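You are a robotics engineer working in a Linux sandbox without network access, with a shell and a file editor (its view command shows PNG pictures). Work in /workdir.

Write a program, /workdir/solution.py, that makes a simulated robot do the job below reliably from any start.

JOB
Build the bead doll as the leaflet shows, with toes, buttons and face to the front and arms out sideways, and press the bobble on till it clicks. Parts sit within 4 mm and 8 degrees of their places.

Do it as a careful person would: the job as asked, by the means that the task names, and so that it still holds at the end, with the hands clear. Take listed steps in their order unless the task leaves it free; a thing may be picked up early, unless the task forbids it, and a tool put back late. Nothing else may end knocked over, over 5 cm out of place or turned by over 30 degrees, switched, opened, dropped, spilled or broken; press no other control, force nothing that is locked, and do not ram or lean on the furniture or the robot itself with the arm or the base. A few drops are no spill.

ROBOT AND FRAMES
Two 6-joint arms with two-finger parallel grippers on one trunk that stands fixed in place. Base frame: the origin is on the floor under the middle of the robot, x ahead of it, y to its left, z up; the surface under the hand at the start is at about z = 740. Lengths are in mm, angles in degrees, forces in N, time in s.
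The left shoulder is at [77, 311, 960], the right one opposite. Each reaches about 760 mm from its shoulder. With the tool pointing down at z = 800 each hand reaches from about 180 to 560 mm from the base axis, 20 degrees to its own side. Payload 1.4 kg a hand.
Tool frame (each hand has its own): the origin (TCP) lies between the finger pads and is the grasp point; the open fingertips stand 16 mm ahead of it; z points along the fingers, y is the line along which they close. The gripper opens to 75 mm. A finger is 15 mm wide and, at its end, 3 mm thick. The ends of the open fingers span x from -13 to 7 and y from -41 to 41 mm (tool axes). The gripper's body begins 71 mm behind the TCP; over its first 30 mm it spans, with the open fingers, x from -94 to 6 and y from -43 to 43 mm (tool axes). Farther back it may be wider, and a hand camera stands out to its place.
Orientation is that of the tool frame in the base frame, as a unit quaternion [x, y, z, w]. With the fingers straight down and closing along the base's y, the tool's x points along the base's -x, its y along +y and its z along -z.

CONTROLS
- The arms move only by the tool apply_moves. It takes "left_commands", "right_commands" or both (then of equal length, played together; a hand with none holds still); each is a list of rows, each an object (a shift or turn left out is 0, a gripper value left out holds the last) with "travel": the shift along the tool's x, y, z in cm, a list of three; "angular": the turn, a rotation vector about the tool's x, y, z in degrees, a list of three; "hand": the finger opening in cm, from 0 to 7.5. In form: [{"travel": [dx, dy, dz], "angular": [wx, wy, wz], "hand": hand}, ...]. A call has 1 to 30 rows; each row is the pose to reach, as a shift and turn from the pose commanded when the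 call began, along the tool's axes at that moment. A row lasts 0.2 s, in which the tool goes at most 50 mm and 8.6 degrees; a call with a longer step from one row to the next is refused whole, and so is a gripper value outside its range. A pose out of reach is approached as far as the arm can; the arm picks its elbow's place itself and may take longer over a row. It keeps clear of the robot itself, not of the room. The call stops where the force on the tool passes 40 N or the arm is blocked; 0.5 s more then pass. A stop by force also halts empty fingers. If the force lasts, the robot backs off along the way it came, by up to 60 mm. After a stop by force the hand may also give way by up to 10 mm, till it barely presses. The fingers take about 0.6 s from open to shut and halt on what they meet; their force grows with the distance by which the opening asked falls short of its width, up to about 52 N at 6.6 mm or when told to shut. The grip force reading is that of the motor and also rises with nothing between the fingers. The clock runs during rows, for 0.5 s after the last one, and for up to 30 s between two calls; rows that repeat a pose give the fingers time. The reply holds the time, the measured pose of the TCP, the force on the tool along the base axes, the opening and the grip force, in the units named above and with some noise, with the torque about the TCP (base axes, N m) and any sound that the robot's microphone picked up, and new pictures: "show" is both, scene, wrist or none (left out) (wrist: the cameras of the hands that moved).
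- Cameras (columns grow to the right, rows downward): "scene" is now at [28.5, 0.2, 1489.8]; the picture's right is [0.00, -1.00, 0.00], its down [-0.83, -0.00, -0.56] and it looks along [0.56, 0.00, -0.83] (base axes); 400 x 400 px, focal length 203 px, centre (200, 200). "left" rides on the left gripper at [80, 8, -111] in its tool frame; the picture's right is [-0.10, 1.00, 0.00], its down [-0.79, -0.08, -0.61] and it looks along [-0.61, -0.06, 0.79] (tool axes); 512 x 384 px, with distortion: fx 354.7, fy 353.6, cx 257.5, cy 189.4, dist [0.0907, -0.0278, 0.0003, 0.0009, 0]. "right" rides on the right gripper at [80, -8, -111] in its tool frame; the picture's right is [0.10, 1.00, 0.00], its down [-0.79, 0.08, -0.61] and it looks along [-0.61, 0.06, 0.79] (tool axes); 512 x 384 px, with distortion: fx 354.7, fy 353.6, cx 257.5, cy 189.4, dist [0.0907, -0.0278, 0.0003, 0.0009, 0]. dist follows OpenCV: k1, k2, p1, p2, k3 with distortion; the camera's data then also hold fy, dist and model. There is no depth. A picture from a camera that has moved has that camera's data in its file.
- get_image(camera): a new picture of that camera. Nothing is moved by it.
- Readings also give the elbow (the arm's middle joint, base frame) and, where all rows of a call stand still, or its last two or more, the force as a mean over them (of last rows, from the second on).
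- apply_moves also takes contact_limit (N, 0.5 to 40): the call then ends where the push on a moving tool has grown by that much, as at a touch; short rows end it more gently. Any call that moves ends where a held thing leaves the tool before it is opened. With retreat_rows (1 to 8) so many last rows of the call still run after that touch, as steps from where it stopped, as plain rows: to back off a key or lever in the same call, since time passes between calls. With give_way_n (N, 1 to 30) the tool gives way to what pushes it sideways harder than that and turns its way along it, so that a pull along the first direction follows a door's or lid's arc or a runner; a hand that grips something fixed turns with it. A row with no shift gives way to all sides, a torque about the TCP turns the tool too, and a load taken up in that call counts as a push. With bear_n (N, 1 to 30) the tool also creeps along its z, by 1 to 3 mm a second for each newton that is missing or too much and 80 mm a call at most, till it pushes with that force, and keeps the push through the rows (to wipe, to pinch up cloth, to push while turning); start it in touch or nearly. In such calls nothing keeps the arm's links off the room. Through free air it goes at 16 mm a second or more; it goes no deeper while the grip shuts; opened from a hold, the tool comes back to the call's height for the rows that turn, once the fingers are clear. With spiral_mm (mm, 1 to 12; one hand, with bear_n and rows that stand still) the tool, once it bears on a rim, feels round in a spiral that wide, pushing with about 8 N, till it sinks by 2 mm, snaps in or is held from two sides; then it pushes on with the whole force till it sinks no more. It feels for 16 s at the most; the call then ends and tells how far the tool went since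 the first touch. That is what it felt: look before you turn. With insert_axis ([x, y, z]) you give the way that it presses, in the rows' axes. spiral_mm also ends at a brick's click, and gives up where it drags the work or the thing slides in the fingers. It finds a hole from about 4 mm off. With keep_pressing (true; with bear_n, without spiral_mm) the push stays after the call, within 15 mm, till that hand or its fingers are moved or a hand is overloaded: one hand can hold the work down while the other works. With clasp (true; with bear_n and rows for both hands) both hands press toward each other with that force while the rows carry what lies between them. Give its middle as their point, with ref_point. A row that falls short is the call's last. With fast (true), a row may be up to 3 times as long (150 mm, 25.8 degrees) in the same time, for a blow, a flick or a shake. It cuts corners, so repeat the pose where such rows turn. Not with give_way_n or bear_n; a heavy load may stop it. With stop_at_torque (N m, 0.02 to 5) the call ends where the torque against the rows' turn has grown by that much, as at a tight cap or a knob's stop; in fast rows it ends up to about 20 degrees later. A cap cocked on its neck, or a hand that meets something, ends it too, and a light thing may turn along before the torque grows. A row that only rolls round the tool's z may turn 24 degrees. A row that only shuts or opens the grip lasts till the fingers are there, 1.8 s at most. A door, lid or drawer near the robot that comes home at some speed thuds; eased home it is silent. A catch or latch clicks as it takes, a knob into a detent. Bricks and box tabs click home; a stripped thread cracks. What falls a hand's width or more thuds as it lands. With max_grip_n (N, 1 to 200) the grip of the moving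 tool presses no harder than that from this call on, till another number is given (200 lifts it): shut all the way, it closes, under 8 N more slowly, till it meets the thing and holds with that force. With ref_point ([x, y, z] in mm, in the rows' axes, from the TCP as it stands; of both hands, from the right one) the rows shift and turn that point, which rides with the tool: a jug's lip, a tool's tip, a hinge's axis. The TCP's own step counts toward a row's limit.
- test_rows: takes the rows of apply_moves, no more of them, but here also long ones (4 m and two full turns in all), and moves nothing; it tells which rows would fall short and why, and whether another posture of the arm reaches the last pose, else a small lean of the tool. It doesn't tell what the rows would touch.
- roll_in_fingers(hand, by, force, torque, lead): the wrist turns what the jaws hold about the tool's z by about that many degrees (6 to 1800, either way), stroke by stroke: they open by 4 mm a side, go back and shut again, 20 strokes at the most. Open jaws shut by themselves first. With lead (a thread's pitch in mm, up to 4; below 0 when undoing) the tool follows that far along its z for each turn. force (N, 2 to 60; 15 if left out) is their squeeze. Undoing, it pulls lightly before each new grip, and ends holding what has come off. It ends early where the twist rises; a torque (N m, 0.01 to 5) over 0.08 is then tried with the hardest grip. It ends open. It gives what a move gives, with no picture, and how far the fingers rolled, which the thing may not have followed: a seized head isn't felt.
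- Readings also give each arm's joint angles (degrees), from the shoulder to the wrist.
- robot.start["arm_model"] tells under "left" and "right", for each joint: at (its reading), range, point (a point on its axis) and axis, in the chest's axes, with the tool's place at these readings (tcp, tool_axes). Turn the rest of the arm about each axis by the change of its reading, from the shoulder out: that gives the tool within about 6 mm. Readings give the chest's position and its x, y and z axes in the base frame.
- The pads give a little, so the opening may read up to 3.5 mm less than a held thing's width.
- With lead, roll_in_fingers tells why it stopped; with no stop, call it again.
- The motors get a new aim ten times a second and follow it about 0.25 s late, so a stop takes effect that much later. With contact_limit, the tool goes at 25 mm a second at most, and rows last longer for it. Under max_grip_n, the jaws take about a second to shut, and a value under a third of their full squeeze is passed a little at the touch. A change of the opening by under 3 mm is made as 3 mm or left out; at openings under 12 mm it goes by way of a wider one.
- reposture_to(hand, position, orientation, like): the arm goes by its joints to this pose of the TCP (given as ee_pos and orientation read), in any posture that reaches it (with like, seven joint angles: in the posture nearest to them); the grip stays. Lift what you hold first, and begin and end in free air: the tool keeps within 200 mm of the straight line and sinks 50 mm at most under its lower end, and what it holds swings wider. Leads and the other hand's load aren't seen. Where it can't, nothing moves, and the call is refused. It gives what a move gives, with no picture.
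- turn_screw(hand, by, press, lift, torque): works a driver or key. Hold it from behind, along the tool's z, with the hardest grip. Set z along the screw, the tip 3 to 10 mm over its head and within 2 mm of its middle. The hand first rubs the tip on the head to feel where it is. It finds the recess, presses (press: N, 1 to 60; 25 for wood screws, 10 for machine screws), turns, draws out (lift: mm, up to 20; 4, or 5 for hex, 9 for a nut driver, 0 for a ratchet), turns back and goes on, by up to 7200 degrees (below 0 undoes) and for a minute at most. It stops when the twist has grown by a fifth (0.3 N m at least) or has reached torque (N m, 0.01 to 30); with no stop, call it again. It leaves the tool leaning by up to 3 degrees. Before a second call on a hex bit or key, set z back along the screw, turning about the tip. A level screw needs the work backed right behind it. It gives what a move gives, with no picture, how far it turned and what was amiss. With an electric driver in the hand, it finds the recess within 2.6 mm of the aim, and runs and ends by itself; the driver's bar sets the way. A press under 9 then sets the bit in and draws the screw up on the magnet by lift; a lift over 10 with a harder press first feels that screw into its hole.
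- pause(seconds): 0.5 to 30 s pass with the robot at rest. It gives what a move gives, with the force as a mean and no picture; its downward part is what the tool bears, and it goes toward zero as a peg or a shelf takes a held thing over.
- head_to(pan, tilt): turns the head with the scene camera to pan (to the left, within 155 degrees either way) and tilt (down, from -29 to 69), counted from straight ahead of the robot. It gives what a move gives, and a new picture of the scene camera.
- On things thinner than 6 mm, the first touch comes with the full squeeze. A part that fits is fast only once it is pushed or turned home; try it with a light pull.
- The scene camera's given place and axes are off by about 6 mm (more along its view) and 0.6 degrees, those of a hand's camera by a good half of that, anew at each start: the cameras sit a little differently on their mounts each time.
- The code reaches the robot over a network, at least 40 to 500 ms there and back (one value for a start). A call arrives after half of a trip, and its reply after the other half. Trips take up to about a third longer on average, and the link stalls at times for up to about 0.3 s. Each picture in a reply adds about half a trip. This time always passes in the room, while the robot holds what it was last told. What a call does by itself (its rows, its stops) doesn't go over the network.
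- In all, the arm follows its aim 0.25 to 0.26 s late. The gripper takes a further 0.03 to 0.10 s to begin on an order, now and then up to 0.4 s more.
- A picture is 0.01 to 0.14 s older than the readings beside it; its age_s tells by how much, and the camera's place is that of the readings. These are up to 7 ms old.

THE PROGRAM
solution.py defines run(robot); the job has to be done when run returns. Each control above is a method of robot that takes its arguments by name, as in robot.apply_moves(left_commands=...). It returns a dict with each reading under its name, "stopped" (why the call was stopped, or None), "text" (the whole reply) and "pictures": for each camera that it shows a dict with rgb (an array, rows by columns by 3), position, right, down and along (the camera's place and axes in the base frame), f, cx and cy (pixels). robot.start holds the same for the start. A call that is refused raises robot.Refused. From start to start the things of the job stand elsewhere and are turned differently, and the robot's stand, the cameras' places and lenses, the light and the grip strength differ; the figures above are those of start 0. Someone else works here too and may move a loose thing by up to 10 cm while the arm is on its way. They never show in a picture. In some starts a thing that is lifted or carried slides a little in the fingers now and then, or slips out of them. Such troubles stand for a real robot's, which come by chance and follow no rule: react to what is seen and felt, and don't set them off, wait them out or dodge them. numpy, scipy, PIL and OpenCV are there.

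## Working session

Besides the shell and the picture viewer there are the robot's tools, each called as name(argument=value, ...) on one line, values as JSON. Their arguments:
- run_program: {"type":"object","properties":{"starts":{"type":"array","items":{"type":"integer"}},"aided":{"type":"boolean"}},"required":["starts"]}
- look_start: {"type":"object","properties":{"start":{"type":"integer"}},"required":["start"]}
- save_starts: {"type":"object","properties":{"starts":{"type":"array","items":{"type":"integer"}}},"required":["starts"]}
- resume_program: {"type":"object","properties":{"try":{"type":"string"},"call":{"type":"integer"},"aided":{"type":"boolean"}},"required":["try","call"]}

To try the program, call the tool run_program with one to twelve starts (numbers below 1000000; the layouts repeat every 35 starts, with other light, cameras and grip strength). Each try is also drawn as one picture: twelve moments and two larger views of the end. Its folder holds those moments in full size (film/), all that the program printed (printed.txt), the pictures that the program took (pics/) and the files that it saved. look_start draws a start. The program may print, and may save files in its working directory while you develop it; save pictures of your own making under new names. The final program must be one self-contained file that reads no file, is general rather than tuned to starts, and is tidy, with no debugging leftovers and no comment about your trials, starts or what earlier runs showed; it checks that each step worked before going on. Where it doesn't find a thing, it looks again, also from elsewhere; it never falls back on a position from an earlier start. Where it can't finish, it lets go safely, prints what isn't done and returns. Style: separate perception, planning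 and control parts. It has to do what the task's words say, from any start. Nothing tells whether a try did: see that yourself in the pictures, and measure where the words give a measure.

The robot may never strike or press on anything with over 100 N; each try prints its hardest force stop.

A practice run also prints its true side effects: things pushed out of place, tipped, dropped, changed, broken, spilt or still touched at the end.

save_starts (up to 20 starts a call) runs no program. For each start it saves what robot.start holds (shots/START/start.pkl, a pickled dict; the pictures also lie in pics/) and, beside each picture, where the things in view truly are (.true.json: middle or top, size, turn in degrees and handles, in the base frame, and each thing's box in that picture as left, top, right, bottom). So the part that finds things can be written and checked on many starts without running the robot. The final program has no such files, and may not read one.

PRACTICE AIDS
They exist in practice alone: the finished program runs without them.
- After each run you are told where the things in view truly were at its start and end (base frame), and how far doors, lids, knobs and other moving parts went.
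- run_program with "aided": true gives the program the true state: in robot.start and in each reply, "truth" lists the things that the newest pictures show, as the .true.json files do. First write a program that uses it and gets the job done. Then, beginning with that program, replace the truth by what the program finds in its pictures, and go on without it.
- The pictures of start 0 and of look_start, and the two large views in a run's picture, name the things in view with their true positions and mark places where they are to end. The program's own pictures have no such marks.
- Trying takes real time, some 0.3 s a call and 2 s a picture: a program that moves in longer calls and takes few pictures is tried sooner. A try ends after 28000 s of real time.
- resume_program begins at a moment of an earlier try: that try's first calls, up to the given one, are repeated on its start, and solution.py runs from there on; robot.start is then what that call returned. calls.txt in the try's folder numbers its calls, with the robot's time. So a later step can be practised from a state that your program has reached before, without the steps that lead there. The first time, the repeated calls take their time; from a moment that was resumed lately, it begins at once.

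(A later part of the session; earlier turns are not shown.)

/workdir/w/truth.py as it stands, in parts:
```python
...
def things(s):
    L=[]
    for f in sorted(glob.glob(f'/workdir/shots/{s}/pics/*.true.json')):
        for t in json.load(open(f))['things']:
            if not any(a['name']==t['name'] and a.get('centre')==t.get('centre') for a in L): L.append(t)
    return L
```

```bash
cd /workdir; cat src/vision.py src/world.py
```

```text
from shapes import *
import cv2
from functools import cached_property
# ---- begin
# ======================================================================================
# Perception, part 1: fitting shapes to a picture. Poses here are in the camera's frame.
# ======================================================================================
CONTRAST = np.array([[0.3, 0.3, 0.3], [1, -1, 0], [0.5, 0.5, -1]], np.float32).T


def table_colour(rgb):
    """Samples of the bare table top in a picture: the white balance for all paints."""
    samples = cv2.blur(rgb.astype(np.float32), (5, 5))[::6, ::6].reshape(-1, 3) + 1
    red, blue = np.log(samples[:, 0] / samples[:, 1]), np.log(samples[:, 2] / samples[:, 1])
    return samples[(red > 0.08) & (red < 0.42) & (blue < -0.15) & (blue > -0.55) & (samples[:, 1] > 55)]


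def log_colour(colour):
    c = np.maximum(colour, 0) + 0.03
    return np.stack([np.log(c[..., 0] / c[..., 1]), np.log(c[..., 2] / c[..., 1]), np.log(c.mean(-1))], -1)


def likeness(colour, paint):
    return np.exp(-0.25 * (((colour - paint[..., :3]) / paint[..., 3:]) ** 2).sum(-1))


def sample(image, pixels):
    flat = np.asarray(pixels, np.float32).reshape(-1, pixels.shape[-2], 2)
    values = cv2.remap(image, flat, None, cv2.INTER_LINEAR, borderMode=cv2.BORDER_REPLICATE)
    return values.reshape(pixels.shape[:-1] + image.shape[2:])


class Picture:
    def __init__(self, data, white):
        self.rgb = data["rgb"]
        self.image = cv2.GaussianBlur(self.rgb.astype(np.float32), (0, 0), 0.6) / np.float32(white)
        self.focal = np.array([data["f"], data.get("fy", data["f"])])
        self.centre = np.array([data["cx"], data["cy"]])
        self.distortion = np.array(data.get("dist", np.zeros(5)), float)
        self.size = np.array(self.rgb.shape[1::-1])
        self.paint_maps = {}

    @cached_property
    def colours(self):
        return log_colour(cv2.GaussianBlur(self.image, (0, 0), 0.7))

    def paint_map(self, paint):
        """How surely each pixel shows that paint, from 0 to 1."""
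        if paint not in self.paint_maps:
            own, table = (likeness(self.colours, PAINT_TABLE[k]) for k in (paint, -1))
            self.paint_maps[paint] = own / (own + table + 0.15) * 1.15
        return self.paint_maps[paint]

    def project(self, points):
        depth = np.maximum(points[..., 2], 1)
        x, y = points[..., 0] / depth, points[..., 1] / depth
        r = np.minimum(x * x + y * y, 1.6)
        k1, k2, p1, p2, _ = self.distortion
        gain = 1 + k1 * r + k2 * r * r
        return np.stack([x * gain + 2 * p1 * x * y + p2 * (r + 2 * x * x),
                         y * gain + p1 * (r + 2 * y * y) + 2 * p2 * x * y], -1) * self.focal + self.centre

    def rays(self, pixels):
        matrix = np.array([[self.focal[0], 0, self.centre[0]], [0, self.focal[1], self.centre[1]], [0, 0, 1]])
        flat = cv2.undistortPoints(np.asarray(pixels, float).reshape(-1, 1, 2), matrix, self.distortion)[:, 0]
        return unit(np.c_[flat, np.ones(len(flat))])

    def holds(self, pixels, border=3):
        return ((pixels > border) & (pixels < self.size - 1 - border)).all(-1)

    def flow(self, place, points):
        """Pixel motion of a shape's points for each of the six parts of a step of its pose."""
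        seen = apply(place, points)
        lens = np.zeros((len(points), 2, 3))
        lens[:, 0, 0] = lens[:, 1, 1] = 1
        lens[:, :, 2] = -seen[:, :2] / seen[:, 2:]
        lens = lens @ place[:3, :3] * (self.focal[0] / seen[:, 2, None, None])
        return np.concatenate([lens, -np.radians(lens @ skew(points))], -1)


def cast(shapes, rays):
    """For each ray: the distance to the first solid, the number of its shape, and its paint."""
    nearest, owner, paint = np.full(len(rays), np.inf), np.full(len(rays), -1), np.full(len(rays), -1)
    middle = unit(rays.sum(0))
    spread = np.arccos(np.clip((rays @ middle).min(), -1, 1))
    for number, (place, solids) in enumerate(shapes):
        origin, local, towards = -place[:3, 3] @ place[:3, :3], rays @ place[:3, :3], middle @ place[:3, :3]
        for solid in solids:
            offset = solid.centre - origin
            distance = np.sqrt(offset @ offset)
            if distance > solid.radius and (np.arccos(min(1.0, offset @ towards / distance))
                                            > spread + np.arcsin(solid.radius / distance)):
                continue
            found = solid.hit(origin, local)
            closer = found < nearest
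            nearest[closer], owner[closer], paint[closer] = found[closer], number, solid.paint
    return nearest, owner, paint


class Outline:
    """Points on the visible edges of a shape, with the outward normal and the paint of each."""

    def __init__(self, picture, place, solids, others=()):
        rows = [np.zeros((0, 7))]
        for number, solid in enumerate(solids):
            seen = apply(place, solid.corners)
            pixels = picture.project(seen)
            if seen[:, 2].min() < 15 or not picture.holds(pixels, -150).any():
                continue
            a = cv2.convexHull((seen[:, :2] / seen[:, 2:]).astype(np.float32) * 350, returnPoints=False).ravel()
            b = np.roll(a, -1)
            side = pixels[b] - pixels[a]
            length = np.linalg.norm(side, axis=1) + 1e-9
            along = np.r_[0, np.cumsum(length)]
            if along[-1] < 9:
                continue
            count = int(np.clip(along[-1] / 3, 6, 200))
            at = (np.arange(count) + 0.5) * along[-1] / count
            i = np.searchsorted(along, at) - 1
            share = (at - along[i]) / length[i]
            share = (share * seen[a[i], 2] / (share * seen[a[i], 2] + (1 - share) * seen[b[i], 2]))[:, None]
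            rows.append(np.c_[solid.corners[a[i]] * (1 - share) + solid.corners[b[i]] * share,
                              side[i, 1] / length[i], -side[i, 0] / length[i],
                              np.full(count, solid.paint), np.full(count, number)])
        rows = np.vstack(rows)
        seen = apply(place, rows[:, :3])
        pixels = picture.project(seen)
        keep = picture.holds(pixels)
        if keep.any():
            rays = picture.rays(pixels[keep] + np.array([-0.6, 0.5, 2.0])[:, None, None] * rows[keep, 3:5])
            found, owner, paint = (v.reshape(3, -1) for v in cast([(place, solids), *others], rays))
            distance, own = np.linalg.norm(seen[keep], axis=1), rows[keep, 5]
            keep[keep] = ((owner[0] == 0) & (paint[0] == own) & (paint[1] != own) & (np.abs(found[0] - distance) < 12)
                          & (found[1] > distance - 4) & ((owner[2] == 0) | (found[2] > distance - 4)))
        self.points, self.normals, self.pixels = rows[keep, :3], rows[keep, 3:5], pixels[keep]
        self.paints, self.solids = rows[keep, 5:].astype(int).T

    def __len__(self):
        return len(self.points)

    def best_shift(self, picture, spread):
        """The shift in the picture, with the given covariance, that lays the outline best on its paints."""
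        reach = np.minimum(3.5 * np.sqrt(np.diag(spread)), 90)
        pitch = max(1.0, reach.max() / 20)
        shifts = np.stack(np.meshgrid(*[np.arange(-(r // pitch), r // pitch + 1) * pitch for r in reach]), -1)
        shifts = shifts.reshape(-1, 2)
        score, thin = np.zeros(len(shifts)), slice(None, None, len(self) // 150 + 1)
        pixels, normals, paints = self.pixels[thin], self.normals[thin] * (1 + pitch / 2), self.paints[thin]
        for paint in set(paints):
            mine = paints == paint
            for sign in (-1, 1):
                score -= sign * sample(picture.paint_map(paint), shifts[:, None] + (pixels + sign * normals)[mine]).sum(1)
        far = (shifts @ np.linalg.inv(spread + np.eye(2)) * shifts).sum(1)
        return shifts[np.argmax(score / len(pixels) - 0.006 * far)]

    def edges(self, picture, reach):
        """The edge in the picture next to each point, sought along its normal, and how far it is trusted."""
        steps = np.arange(-2 * reach - 5, 2 * reach + 6) / 2
        line = self.pixels[:, None] + steps[:, None] * self.normals[:, None]
        tangent = (self.normals[:, ::-1] * [1, -1])[:, None]
        profile = sum(sample(picture.image, line + k * tangent) for k in (-1, 0, 1)) / 3
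        steps = steps[5:-5]

        def around(*offsets):
            return sum(profile[:, 5 + k:5 + k + len(steps)] for k in offsets) / len(offsets)

        strength = np.linalg.norm((around(1, 2) - around(-1, -2)) @ CONTRAST, axis=-1)
        inner, outer = (likeness(log_colour(around(3 * s, 4 * s)), PAINT_TABLE[self.paints, None]) for s in (-1, 1))
        peak = np.zeros(strength.shape, bool)
        peak[:, 1:-1] = (strength[:, 1:-1] >= strength[:, :-2]) & (strength[:, 1:-1] > strength[:, 2:])
        score = (peak * np.sqrt(strength) * (inner + 0.03) / (inner + outer + 0.06) * (inner + 0.15)
                 * np.exp(-0.5 * (steps / reach) ** 2))
        i, k = np.arange(len(self)), np.clip(score.argmax(1), 1, len(steps) - 2)
        before, top, after = strength[i, k - 1], strength[i, k], strength[i, k + 1]
        offset = steps[k] + 0.25 * np.clip((before - after) / np.minimum(before - 2 * top + after, -1e-6), -1, 1)
        trust = (score[i, k] > 0) * top ** 2 / (top ** 2 + 0.06 ** 2) * np.clip(inner[i, k] * 4, 0, 1)
        return self.pixels + offset[:, None] * self.normals, trust


class Fit:
    """A shape fitted to a picture, from an expected pose and the covariance of a step from it."""

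    def __init__(self, picture, expected, spread, solids, others=()):
        self.place, self.quality, self.count = expected, 0.0, 0
        outline = Outline(picture, expected, solids, others)
        if len(outline) < 8:
            return
        flow = picture.flow(expected, outline.points.mean(0)[None])[0]
        drift = flow @ spread @ flow.T
        step = np.zeros(6)
        if np.trace(drift) > 2:
            step = spread @ flow.T @ np.linalg.solve(drift + np.eye(2), outline.best_shift(picture, drift))
        for reach in (5, 3, 2):
            self.place = nudged(expected, step)
            outline = Outline(picture, self.place, solids, others)
            if len(outline) < 8:
                return
            targets, trust = outline.edges(picture, reach)
            for _ in range(3):
                miss = ((targets - picture.project(apply(self.place, outline.points))) * outline.normals).sum(1)
                slope = np.einsum("ni,nij->nj", outline.normals, picture.flow(self.place, outline.points))
                weight = trust / (1 + (miss / (0.3 * reach)) ** 2) / (0.45 * reach) ** 2
                self.weigh(slope, miss, weight)
                step = spread @ np.linalg.solve(self.information @ spread + np.eye(6), self.pull + self.information @ step)
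                self.linearised, self.place = self.place, nudged(expected, step)
        self.outline, self.count = outline, len(outline)
        self.agreement = trust * (np.abs(miss) < 1.2)
        self.quality = float(self.agreement.mean())

    def weigh(self, slope, miss, weight):
        """Normal equations of the step, allowing for edges that all lie a little too far in or out."""
        common = weight @ slope
        share = 1 / (weight.sum() + 0.35 ** -2)
        self.information = slope.T @ (slope * weight[:, None]) - share * np.outer(common, common)
        self.pull = (weight * miss) @ slope - share * common * (weight @ miss)
from vision import *
# ---- begin
# ======================================================================================
# Perception, part 2: one Kalman filter for the errors of both arms and the poses of all parts
# ======================================================================================
def spread_of(across, upward, tilt, yaw):
    return np.diag([across, across, upward, tilt, tilt, yaw]) ** 2.0


class Body:
    """A part. Its pose is in the room's frame, or in the tool's frame while a hand holds it."""

    def __init__(self, kind, place, slot):
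        self.kind, self.place, self.slot = kind, place, slot
        self.holder = None
        self.seat = None
        self.faced = kind not in MARKED
        self.facing_votes = np.zeros(len(YAWS))
        self.seen_from = []
        self.misses = 0

    @property
    def solids(self):
        return [solid for solid in SHAPES[self.kind] if self.faced or not solid.mark]


YAWS = np.arange(0.0, 360.0, 4.0)
MARKED = ("skirt", "bodice", "head", "wig")


class Calibration:
    """Where the tool and the camera of one arm truly are, given its joint readings."""

    BASE, OFFSET, SCALE, SAG, MOUNT, LOCAL = (slice(6 * k, 6 * k + 6) for k in range(6))
    SPREAD = np.array([14, 14, 14, 0.6, 1.0, 0.6, 0.8, 0.8, 0.8, 2.5, 2.5, 2.5, *[0.008] * 6,
                       0, 0.06, 0.1, 0.3, 0.5, 0.5, 2, 2, 4.5, 0.3, 0.3, 0.3, 0.07, 0.07, 0.1, 0.15, 0.15, 0.15])
    USUAL = np.array([20.0, 40.0, 70.0, 50.0, 90.0, 0.0])
    MASSES = np.array([1.3, 1.0, 0.45, 0.4, 0.7])

    def __init__(self, start, side, first):
        self.chain = Chain(start, side)
        data = start["pictures"][side]
        axes = rotation(rotation_vector(np.c_[data["right"], data["down"], data["along"]]))
        self.nominal_mount = inverse(self.chain.tool) @ pose(data["position"], axes)
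        self.values = np.zeros(len(self.SPREAD))
        self.slot = slice(first, first + len(self.SPREAD))
        self.q, self.opening = self.chain.home, start[side + "_width"]

    def load(self, q):
        """Rough torque of the arm's own weight on each joint."""
        tool, points, axes = self.chain.forward(q)
        centres = np.vstack([(points[1:3] + points[2:4]) / 2, points[4:], apply(tool, np.array([[-45.0, 0, -85]]))])
        weights = np.outer(self.MASSES, -0.00981 * Z)
        return np.array([0, *[axes[j] @ np.cross(centres[j - 1:] - points[j], weights[j - 1:]).sum(0) for j in range(1, 6)]])

    def bend(self, q):
        v = self.values
        return v[self.OFFSET] + v[self.SCALE] * (q - self.USUAL) + v[self.SAG] * self.load(q) + v[self.LOCAL]

    def base(self):
        pivot = pose(self.chain.base)
        return nudged(pivot, self.values[self.BASE]) @ inverse(pivot)

    def mount(self):
        return nudged(self.nominal_mount, self.values[self.MOUNT])

    def tool(self, q=None):
        q = self.q if q is None else q
        return self.base() @ self.chain.pose(q + self.bend(q))

    def camera(self):
        return self.tool() @ self.mount()

    def rough_postures(self, tools):
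        """Joint readings for many true tool poses, and their room to the joints' limits."""
        q, reachable = self.chain.solve(inverse(self.base()) @ tools)
        q = q - self.bend(self.USUAL)
        return q, np.minimum(reachable, self.chain.room(q))

    def posture(self, tool):
        """The joint readings at which the tool truly has that pose."""
        true, reachable = self.chain.solve(inverse(self.base()) @ tool)
        q = true - self.bend(true - self.bend(true))
        return q, min(reachable, self.chain.room(q))

    def twists(self, camera):
        """How the tool, or the camera, moves in the room with each value: shift at the origin, and turn."""
        def about(points, axes):
            return np.hstack([np.radians(np.cross(points, axes)), axes]).T

        def free(frame):
            axes = frame[:3, :3].T
            return np.hstack([np.hstack([axes, np.zeros((3, 3))]).T, about(frame[:3, 3], axes)])

        base = self.base()
        _, points, axes = self.chain.forward(self.q + self.bend(self.q))
        joints = about(apply(base, points), axes @ base[:3, :3].T)
        return np.hstack([free(base @ pose(self.chain.base)), joints, joints * (self.q - self.USUAL),
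                          joints * self.load(self.q), free(self.camera()) * camera, joints])


class World:
    FLOOR = np.diag([0.1, 0.1, 0.1, 0.4, 0.4, 0.4]) ** 2

    def __init__(self, start):
        size = len(Calibration.SPREAD)
        self.arms = {side: Calibration(start, side, k * size) for k, side in enumerate(SIDES)}
        self.covariance = np.diag(np.tile(Calibration.SPREAD, 2) ** 2)
        self.bodies = []

    def of_kind(self, kind):
        return [body for body in self.bodies if body.kind == kind]

    def held_by(self, side):
        return next((body for body in self.bodies if body.holder == side), None)

    def pose_of(self, body):
        return body.place if body.holder is None else self.arms[body.holder].tool() @ body.place

    def add(self, kind, place, spread):
        size = len(self.covariance)
        self.covariance = np.pad(self.covariance, (0, 6))
        self.bodies.append(Body(kind, place, slice(size, size + 6)))
        self.put(self.bodies[-1], place, spread)
        return self.bodies[-1]

    def put(self, body, place, spread, holder=None):
        """Forget what was known of a part's pose. The spread is along the room's axes."""
        body.place, body.holder = place, holder
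        self.covariance[body.slot] = self.covariance[:, body.slot] = 0
        self.loosen(body, spread)

    def loosen(self, body, spread):
        axes = np.kron(np.eye(2), self.pose_of(body)[:3, :3])
        self.covariance[body.slot, body.slot] += axes.T @ spread @ axes

    def move_arm(self, side, q, opening):
        """The arm is at a new posture: the part of its error that no model explains has changed a little."""
        arm = self.arms[side]
        kept = np.exp(-(np.linalg.norm(q - arm.q) / 35) ** 1.3)
        local = np.arange(len(self.covariance))[arm.slot][arm.LOCAL]
        arm.values[arm.LOCAL] *= kept
        self.covariance[local] *= kept
        self.covariance[:, local] *= kept
        self.covariance[local, local] += (1 - kept ** 2) * arm.SPREAD[arm.LOCAL] ** 2
        arm.q, arm.opening = q, opening

    def slope(self, side, place, holder=None, slot=None):
        """How a pose seen by a camera changes with the state, as a step along its own axes."""
        back = place[:3, :3].T
        to_own = np.block([[back, -np.radians(back @ skew(place[:3, 3]))], [np.zeros((3, 3)), back]])
        slope = np.zeros((6, len(self.covariance)))
        slope[:, self.arms[side].slot] -= to_own @ self.arms[side].twists(True)
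        if holder is not None:
            slope[:, self.arms[holder].slot] += to_own @ self.arms[holder].twists(False)
        if slot is not None:
            slope[:, slot] += np.eye(6)
        return slope

    def expect(self, side, body):
        """A part's pose in a camera's frame, and its slope. A body of None stands for that hand's fingers."""
        if body is None:
            place, slope = self.arms[side].tool(), self.slope(side, self.arms[side].tool(), side)
        else:
            place, slope = self.pose_of(body), self.slope(side, self.pose_of(body), body.holder, body.slot)
        return inverse(self.arms[side].camera()) @ place, slope

    def spread_seen(self, side, body):
        place, slope = self.expect(side, body)
        return place, slope @ self.covariance @ slope.T + self.FLOOR

    def surprise(self, side, body, fit):
        """Squared Mahalanobis distance between a fit and what was expected."""
        place, spread = self.spread_seen(side, body)
        step = step_between(place, fit.place)
        return step @ np.linalg.solve(np.eye(6) + fit.information @ spread, fit.information @ step)

    def absorb(self, side, body, fit):
        """Update the state with a fit, relinearising once."""
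        soften = np.linalg.inv(np.eye(6) + fit.information @ self.FLOOR)
        information, pull = soften @ fit.information, soften @ fit.pull
        done = np.zeros(len(self.covariance))
        for _ in range(2):
            place, slope = self.expect(side, body)
            gain = self.covariance @ slope.T @ np.linalg.inv(information @ slope @ self.covariance @ slope.T + np.eye(6))
            change = gain @ (pull + information @ (step_between(place, fit.linearised) + slope @ done)) - done
            done += change
            for arm in self.arms.values():
                arm.values += change[arm.slot]
            for other in self.bodies:
                other.place = nudged(other.place, change[other.slot])
        self.covariance -= gain @ (information @ slope @ self.covariance)
        self.covariance = (self.covariance + self.covariance.T) / 2
```

```bash
cd /workdir; cat src/control.py solution.py; cat w/tr.py w/truth.py
```

```text
from shapes import *
# ---- begin
# ======================================================================================
# Control: moving an arm with soft, sticky joints. Poses here are as the motors read them.
# ======================================================================================
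class Trouble(Exception):
    """A step did not go as planned; the caller may look again and retry."""


class Arm:
    # How far the command must lead a joint, going up and going down, before it follows.
    DRAG = np.array([[0.45, 1.0, 0.8, 1.0, 0.95, 0.95], [0.45, 1.45, 1.05, 1.0, 0.95, 0.95]])
    # Scatter of the smallest step that each joint can make.
    SCATTER = np.array([0.08, 0.16, 0.2, 0.14, 0.1, 0.1])

    def __init__(self, robot, side):
        self.robot, self.side = robot, side
        self.chain = Chain(robot.start, side)
        self.drag = self.DRAG.copy()
        self.read(robot.start)
        self.aim, self.aim_pose = self.q.copy(), self.chain.pose(self.q)

    def read(self, reply):
        """Take the joint angles from a reply, refined by the tool's pose, which is read more finely."""
        q = np.array(reply[self.side + "_joint angles"])[Chain.JOINTS]
        tool, slope = self.chain.pose(q), self.chain.jacobian(q)
        axes = Rotation.from_quat(reply[self.side + "_orientation"]).as_matrix()
        miss = np.r_[reply[self.side + "_ee_pos"] - tool[:3, 3], rotation_vector(axes @ tool[:3, :3].T), np.zeros(6)]
        noise = np.repeat([0.1, 0.12, 0.05, 0.05], 3)
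        self.q = q + np.linalg.lstsq(np.vstack([slope, np.eye(6)]) / noise[:, None], miss / noise, rcond=None)[0]
        self.opening, self.reply = reply[self.side + "_width"], reply

    def rows(self, postures):
        steps = step_between(self.aim_pose, self.chain.pose(np.array(postures)))
        return [{"travel": list(step[:3] / 10), "angular": list(step[3:])} for step in steps]

    def spaced(self, postures, stride=40.0, twist=7.5):
        """The way through these postures, filled in so that no row is too long."""
        filled = []
        for a, b in zip(postures, postures[1:]):
            count = 1
            while True:
                way = np.linspace(a, b, count + 1)
                tools = self.chain.pose(way)
                steps = step_between(tools[:-1], tools[1:])
                excess = max(np.linalg.norm(steps[:, :3], axis=1).max() / stride,
                             np.linalg.norm(steps[:, 3:], axis=1).max() / twist, np.abs(b - a).max() / count / 10)
                if excess <= 1:
                    break
                count = max(count + 1, int(count * excess))
            filled.extend(way[1:])
        return filled

    def send(self, postures, opening=None, **options):
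        """Command these postures one after the other, and return the sounds that were heard."""
        postures = self.spaced([self.aim, *np.clip(postures, self.chain.low + 0.3, self.chain.high - 0.3)], 48, 8.3)
        heard = ""
        for first in range(0, len(postures), 30):
            batch = postures[first:first + 30]
            rows = self.rows(batch)
            if opening is not None:
                rows = [dict(row, hand=float(np.clip(opening, 0, OPEN)) / 10) for row in rows]
            reply = self.robot.apply_moves(**{self.side + "_commands": rows}, **options)
            self.read(reply)
            self.aim, self.aim_pose = batch[-1], self.chain.pose(batch[-1])
            heard += " ".join(str(value) for key, value in reply.items() if "sound" in key)
            if reply["stopped"] or "out of reach" in reply["text"]:
                self.resynchronise()
                raise Trouble(f"the {self.side} arm was stopped: {reply['stopped'] or 'out of reach'}")
        return heard

    def resynchronise(self):
        """After a stop the commanded pose is unknown: command the pose that is read."""
        position, orientation, joints = (self.reply[f"{self.side}_{key}"]
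                                         for key in ("ee_pos", "orientation", "joint angles"))
        self.aim = self.q.copy()
        self.aim_pose = pose(position, Rotation.from_quat(orientation).as_matrix())
        try:
            self.read(self.robot.reposture_to(hand=self.side, position=position, orientation=orientation, like=joints))
        except self.robot.Refused:
            pass

    def slack(self, q):
        """The command under which the joints stay at q."""
        return q + (self.drag[0] - self.drag[1]) / 2

    def lead(self, motion):
        share = np.clip(np.abs(motion) / 0.03, 0, 1)
        return self.slack(0) * (1 - share) + share * np.where(motion > 0, self.drag[0], -self.drag[1])

    def follow(self, way, stride=40.0, opening=None, **options):
        """Go through the postures, leading each joint by its friction, and relax at the end."""
        way = np.array([self.q, *self.spaced([self.q, *way], stride, min(7.5, stride / 2))])
        way = np.insert(way, -1, (way[-2] + 2 * way[-1]) / 3, axis=0)
        rows = [q + self.lead(motion) for q, motion in zip(way[1:], np.diff(way, axis=0))]
        return self.send([*rows, self.slack(way[-1])], opening, **options)

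    def twitch(self, change):
        """Move some joints a little, and learn from how far they went."""
        before = self.q
        heard = self.follow([before + change], stride=3.0)
        moved = np.flatnonzero(change)
        short = (before + change - self.q)[moved] * np.sign(change[moved])
        self.drag[(change[moved] < 0).astype(int), moved] += 0.6 * np.clip(short, -0.3, 0.3)
        self.drag = np.clip(self.drag, 0.5 * self.DRAG, 1.7 * self.DRAG)
        return heard

    def settle(self, goal, point, across, upward, angle, tries=14):
        """Bring a point that rides with the tool to its place at the goal posture, within the tolerances."""
        target = self.chain.pose(goal)
        scale = 1 / np.array([across, across, upward, angle, angle, angle])
        subsets = [np.flatnonzero(pick) for pick in np.ndindex(*[2] * 6) if any(pick)]
        for attempt in range(tries + 1):
            tool = self.chain.pose(self.q)
            here = apply(tool, point[None])[0]
            miss = scale * np.r_[apply(target, point[None])[0] - here, rotation_vector(target[:3, :3] @ tool[:3, :3].T)]
            worst = max(np.hypot(*miss[:2]), abs(miss[2]), np.linalg.norm(miss[3:]))
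            if worst < 1 + 0.04 * attempt or attempt == tries:
                return worst
            slope = scale[:, None] * self.chain.jacobian(self.q, here)
            best, change = np.inf, np.zeros(6)
            for joints in subsets:
                steps = np.linalg.lstsq(slope[:, joints], miss, rcond=None)[0]
                left = miss - slope[:, joints] @ steps
                cost = left @ left + ((slope[:, joints] * self.SCATTER[joints]) ** 2).sum()
                if cost < best:
                    best, change = cost, np.zeros(6)
                    change[joints] = steps
            self.twitch(change)

    def set_fingers(self, opening, force=None):
        options = {} if force is None else {"max_grip_n": force}
        return self.send([self.aim] * 3, opening, **options)

    def picture(self):
        self.send([self.aim], show="wrist")
        return self.reply["pictures"][self.side]
import sys; sys.path.insert(0,'/workdir/src')
from control import *
import pickle
np.set_printoptions(precision=2,suppress=True,linewidth=220)
SURVEY={'left':[(270,400,985,-80,-15),(420,400,985,-80,0),(420,80,985,-80,15),(370,0,985,-40,15),(420,240,985,0,15),(420,160,985,40,15),(420,0,1040,80,-30),(420,160,1040,100,-30),(320,240,1040,120,-30)],
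'right':[(420,-320,985,80,15),(420,-80,985,80,15),(270,80,985,60,15),(270,-160,985,20,0),(370,-160,985,-20,15)]}
def run(robot):
    A={s:Arm(robot,s) for s in SIDES}; log=[]
    def go(s,x,y,z,h,p,**kw):
        q,room=A[s].chain.solve(pose([x,y,z],tool_axes(h,p))); assert room>0; A[s].follow([q],**kw); return q
    def park(s): go(s,230,(1 if s=='left' else -1)*470,1030,(1 if s=='left' else -1)*20,10,opening=75)
    park('left'); park('right')
    for s in SIDES:
        for v in SURVEY[s]:
            q=go(s,*v); p=A[s].picture(); log.append((s,A[s].q.copy(),A[s].opening,p,A[s].reply.get('truth')))
        # servo test
        res=[]; rng=np.random.default_rng(0)
        for k in range(3):
            T=pose([420+rng.uniform(-40,80),(1 if s=='left' else -1)*rng.uniform(0,100),1000],tool_axes((-30 if s=='left' else 30)+rng.uniform(-30,30),40)); q=A[s].chain.solve(T)[0]
            A[s].follow([q]); e0=step_between(T,A[s].chain.pose(A[s].q)); t0=A[s].reply['time_s']; n=[0]; tw=A[s].twitch
            def cnt(c): n[0]+=1; return tw(c)
            A[s].twitch=cnt; w=A[s].settle(q,np.array([0,0,15.]),0.5,1.5,1.2); del A[s].twitch
            q1=A[s].q.copy(); A[s].send([A[s].aim]*10)
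            res.append(f"{np.linalg.norm(e0[:3]):.1f}mm n={n[0]} w={w:.1f} creep {np.linalg.norm(A[s].chain.pose(q1)[:3,3]-A[s].chain.pose(A[s].q)[:3,3]):.1f}")
        print(s,res,A[s].drag.ravel())
        park(s)
    pickle.dump((robot.start,log),open('log.pkl','wb'))
import sys; sys.path.insert(0,'/workdir/src'); sys.path.insert(0,'/workdir/w')
from world import *
from truth import things
import pickle,time
np.set_printoptions(precision=2,suppress=True,linewidth=200)
KIND={'doll plinth':'plinth','doll shoe':'shoe','striped doll stocking':'stocking','hat bobble':'bobble','arm rest':'rest'}
OFF={'shoe':(0,9.5),'arm':(-8.5,0)}
def true_pose(t):
    k=KIND.get(t['name'],t['name'].replace('doll ',''))
    if k not in SHAPES or 'yaw' not in t: return None,None
    if t.get('tilt',0)>8: return k,None
    T=upright([*t['centre'][:2],t['foot_top_z'][0]],t['yaw'])@pose([*OFF.get(k,(0,0)),0])
    if k=='arm': T[2,3]=t['foot_top_z'][1]-15.6
    return k,T
def load(run):
    d=pickle.load(open(f'/workdir/runs/{run}/log.pkl','rb')); n=int(run.split('start')[1])%35
    if isinstance(d,tuple): st,log=d
    else:
        st=pickle.load(open(f'/workdir/shots/{n}/start.pkl','rb')); log=[]
        from control import Arm
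        class R: start=st
        A={s:Arm(R,s) for s in SIDES}
        for (t0,a),(t1,b) in zip(d,d[1:]):
            if t0=='pause':
                s=list(b['pictures'])[0]; A[s].read(a); log.append((s,A[s].q.copy(),75.,b['pictures'][s],b['truth']))
    L=things(n)
    for l in log:
        for t in (l[4] or []):
            if 'size' in t and not any(a['name']==t['name'] and np.linalg.norm(np.array(a['centre'])-t['centre'])<25 for a in L if 'centre' in a): L.append(t)
    return st,log,L
if __name__=='__main__':
  stats={}; 
  for run in sys.argv[1:]:
    st,log,L=load(run); W=World(st); t0=time.time()
    white={s:np.median(np.vstack([table_colour(l[3]['rgb']) for l in log if l[0]==s][:10]),0) for s in SIDES}
    for t in L:
        k,T=true_pose(t)
        if T is not None: b=W.add(k,T,spread_of(0.6,0.1 if k!='arm' else .7,0.1 if k!='arm' else 1.5,0.6)); b.faced=True; b.T=T
    sur=[]; Q={}; inn=[]
    for i,(s,q,w,p,_) in enumerate(log):
        W.move_arm(s,q,w); pic=Picture(p,white[s]); w=round(w)
        f=Fit(pic,*W.spread_seen(s,None),finger_shape(w),[(W.expect(s,None)[0],palm_shape(w))])
        if f.quality>.5: W.absorb(s,None,f)
        c0=W.arms[s].tool(); n=0
        for b in sorted(W.bodies,key=lambda b:'skirt flounce hat bodice wig shoe sash bobble plinth ruff stocking rest head arm'.split().index(b.kind)):
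            cam=inverse(W.arms[s].camera()); pl=cam@b.place
            if pl[2,3]<30 or not pic.holds(pic.project(pl[:3,3]),-60): continue
            oth=[(cam@W.arms[s].tool(),finger_shape(w)+palm_shape(w))]+[(cam@o.place,o.solids) for o in W.bodies if o is not b]
            f=Fit(pic,*W.spread_seen(s,b),b.solids,oth)
            if f.count<15: continue
            Q.setdefault(b.kind,[]).append(f.quality)
            if f.quality>.45:
                z=W.surprise(s,b,f); sur.append(z)
                if z<40: W.absorb(s,b,f); n+=1
        if n>2:
            inn.append(step_between(c0,W.arms[s].tool()))
            cam=inverse(W.arms[s].camera()); sh=[(cam@W.arms[s].tool(),finger_shape(w)+palm_shape(w))]+[(cam@o.place,o.solids) for o in W.bodies]
            uv=np.stack(np.meshgrid(np.arange(1,512,2),np.arange(1,384,2)),-1); r=pic.rays(uv); d,o,pa=cast(sh,r); C=inverse(cam); rw=r@C[:3,:3].T; P=C[:3,3]+rw*((740-C[2,3])/rw[:,2:])
            pa[(o<0)&(rw[:,2]<0)&(np.linalg.norm(P[:,:2]-W.of_kind('plinth')[0].place[:2,3],axis=1)<150)&(P[:,0]>240)]=PAINT_NAMES.index('table'); pa[o==0]=-1
            pa=pa.reshape(192,256); im=cv2.GaussianBlur(pic.image,(0,0),.7)[1::2,1::2]
            for k in set(pa.ravel())-{-1}:
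                m=cv2.erode((pa==k).astype(np.uint8),np.ones((3,3)))>0; v=im[m]
                if len(v): stats.setdefault(PAINT_NAMES[k],[]).append(v[np.random.permutation(len(v))[:150]])
    inn=np.array(inn); print(run,len(log),'t',round(time.time()-t0,1),'surprise',np.percentile(sur,[50,90,99]),'innov rms late',np.sqrt((inn[len(inn)//3:]**2).mean(0)))
    print('  Q',{k:np.percentile(v,[10,50]).round(2).tolist() for k,v in Q.items()})
    print('  err',np.abs([step_between(b.T,b.place) for b in W.bodies]).max(0))
    for s in SIDES: print('  ',W.arms[s].values[:12],W.arms[s].values[12:18]*100,W.arms[s].values[19:27])
  pickle.dump({k:np.vstack(v) for k,v in stats.items()},open('/workdir/w/colstats.pkl','wb'))
import json,glob,numpy as np
def things(s):
    L=[]
    for f in sorted(glob.glob(f'/workdir/shots/{s}/pics/*.true.json')):
        for t in json.load(open(f))['things']:
            if not any(a['name']==t['name'] and a.get('centre')==t.get('centre') for a in L): L.append(t)
    return L
```

```bash
cd /workdir; ls start0/pics runs/012_start1 runs/012_start1/pics | head -60; cat w/maps.py; python - <<'E'
import sys; sys.path.insert(0,'w')
from truth import things
for t in things(0): print({k:v for k,v in t.items() if k!='box'})
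E
```

```text
runs/012_start1:
calls.txt
film
film.png
log.pkl
pics
printed.txt
solution.py

runs/012_start1/pics:
000_left.json
000_left.png
000_right.json
000_right.png
000_scene.json
000_scene.png
005_left.json
005_left.png
008_left.json
008_left.png
010_left.json
010_left.png
013_left.json
013_left.png
015_left.json
015_left.png
018_left.json
018_left.png
020_left.json
020_left.png
023_left.json
023_left.png
025_left.json
025_left.png
049_right.json
049_right.png
051_right.json
051_right.png
054_right.json
054_right.png
056_right.json
056_right.png
059_right.json
059_right.png

start0/pics:
000_left.json
000_left.png
000_right.json
000_right.png
000_scene.json
000_scene.png
import sys; sys.path.insert(0,'/workdir/src')
from world import *
import pickle
run=sys.argv[1]; st,log=pickle.load(open(f'/workdir/runs/{run}/log.pkl','rb'))
W={s:np.median(np.vstack([table_colour(l[3]['rgb']) for l in log if l[0]==s]),0) for s in SIDES}; print(W,[len(table_colour(l[3]['rgb'])) for l in log])
COL={'red':(255,0,0),'auburn':(200,100,0),'walnut':(90,50,20),'white':(255,255,255),'pink':(255,150,200),'purple':(150,0,255),'skin':(0,255,255),'green':(0,200,0),'teal':(0,100,255),'yellow':(255,255,0)}
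ims=[]
for i in map(int,sys.argv[2:]):
    s,q,w,p,_=log[i]; pic=Picture(p,W[s]); m=np.array([pic.paint_map(PAINT_NAMES.index(c)) for c in COL])
    ims.append(np.vstack([p['rgb'][::-1,::-1],(np.array(list(COL.values()))[m.argmax(0)]*m.max(0)[...,None].clip(0,1)).astype(np.uint8)[::-1,::-1]]))
cv2.imwrite('/workdir/w/a.png',np.hstack(ims)[...,::-1])
{'name': 'doll plinth', 'centre': [508.0, 14.0, 783.0], 'size': [110.0, 110.0, 85.0], 'yaw': -86.0, 'tilt': 0, 'foot_top_z': [740.0, 825.0]}
{'name': 'doll shoe', 'centre': [478.0, 336.0, 747.0], 'size': [22.0, 41.0, 15.0], 'yaw': -161.0, 'tilt': 0, 'foot_top_z': [740.0, 755.0]}
{'name': 'striped doll stocking', 'centre': [338.0, -204.0, 758.0], 'size': [19.0, 19.0, 36.0], 'yaw': -163.0, 'tilt': 0, 'foot_top_z': [740.0, 776.0]}
{'name': 'doll shoe', 'centre': [487.0, 186.0, 747.0], 'size': [22.0, 41.0, 15.0], 'yaw': -176.0, 'tilt': 0, 'foot_top_z': [740.0, 755.0]}
{'name': 'doll skirt', 'centre': [419.0, 223.0, 827.0], 'size': [58.0, 58.0, 175.0], 'yaw': -131.0, 'tilt': 0, 'foot_top_z': [740.0, 915.0]}
{'name': 'doll flounce', 'centre': [461.0, -139.0, 747.0], 'size': [52.0, 52.0, 15.0], 'yaw': 150.0, 'tilt': 0, 'foot_top_z': [740.0, 755.0]}
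{'name': 'doll sash', 'centre': [525.0, 303.0, 744.0], 'size': [30.0, 30.0, 9.0], 'yaw': 126.0, 'tilt': 0, 'foot_top_z': [740.0, 749.0]}
{'name': 'doll bodice', 'centre': [314.0, 17.0, 758.0], 'size': [63.0, 32.0, 36.0], 'yaw': 44.0, 'tilt': 0, 'foot_top_z': [740.0, 776.0]}
{'name': 'doll arm', 'centre': [580.0, -97.0, 780.0], 'size': [37.0, 20.0, 54.0], 'yaw': -130.0, 'tilt': 2, 'foot_top_z': [753.0, 807.0]}
{'name': 'doll arm', 'centre': [623.0, -46.0, 780.0], 'size': [37.0, 20.0, 54.0], 'yaw': 50.0, 'tilt': 1, 'foot_top_z': [753.0, 807.0]}
{'name': 'doll ruff', 'centre': [371.0, 103.0, 744.0], 'size': [43.0, 43.0, 8.0], 'yaw': 137.0, 'tilt': 0, 'foot_top_z': [740.0, 748.0]}
{'name': 'doll head', 'centre': [450.0, 138.0, 756.0], 'size': [40.0, 40.0, 33.0], 'yaw': 136.0, 'tilt': 0, 'foot_top_z': [740.0, 773.0]}
{'name': 'doll wig', 'centre': [569.0, 135.0, 757.0], 'size': [48.0, 47.0, 34.0], 'yaw': -118.0, 'tilt': 0, 'foot_top_z': [740.0, 774.0]}
{'name': 'doll hat', 'centre': [553.0, -197.0, 748.0], 'size': [56.0, 56.0, 16.0], 'yaw': -103.0, 'tilt': 0, 'foot_top_z': [740.0, 756.0]}
{'name': 'hat bobble', 'centre': [409.0, -55.0, 749.0], 'size': [21.0, 21.0, 18.0], 'yaw': -104.0, 'tilt': 0, 'foot_top_z': [740.0, 758.0]}
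{'name': 'pink kit box right lid wing', 'centre': [624.0, 427.0, 741.0], 'handles': [[610.0, 418.0, 741.0]], 'moves': 'turns', 'axis': [0.16, 0.99, 0.0], 'pivot': [642.0, 427.0, 741.0], 'now': 0.0, 'shut_open': [90.0, 0.0]}
```

View /workdir/start0/pics/000_scene.png

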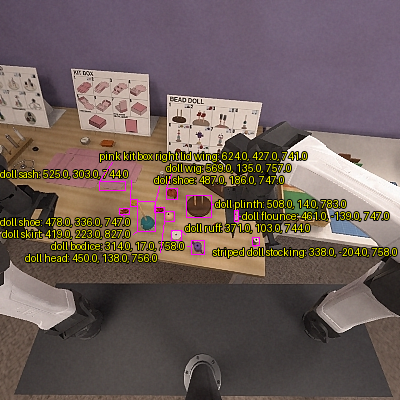

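```bash
cd /workdir; python - <<'E'
import cv2,numpy as np,glob
fs=sorted(glob.glob('runs/012_start1/pics/0[0-5]?_[lr]*.png'))[2:]
ims=[cv2.imread(f)[::-1,::-1] for f in fs[:12]]
cv2.imwrite('w/a.png',np.vstack([np.hstack(ims[i*3:i*3+3]) for i in range(4)]))
E
```

```text
(no output)
```

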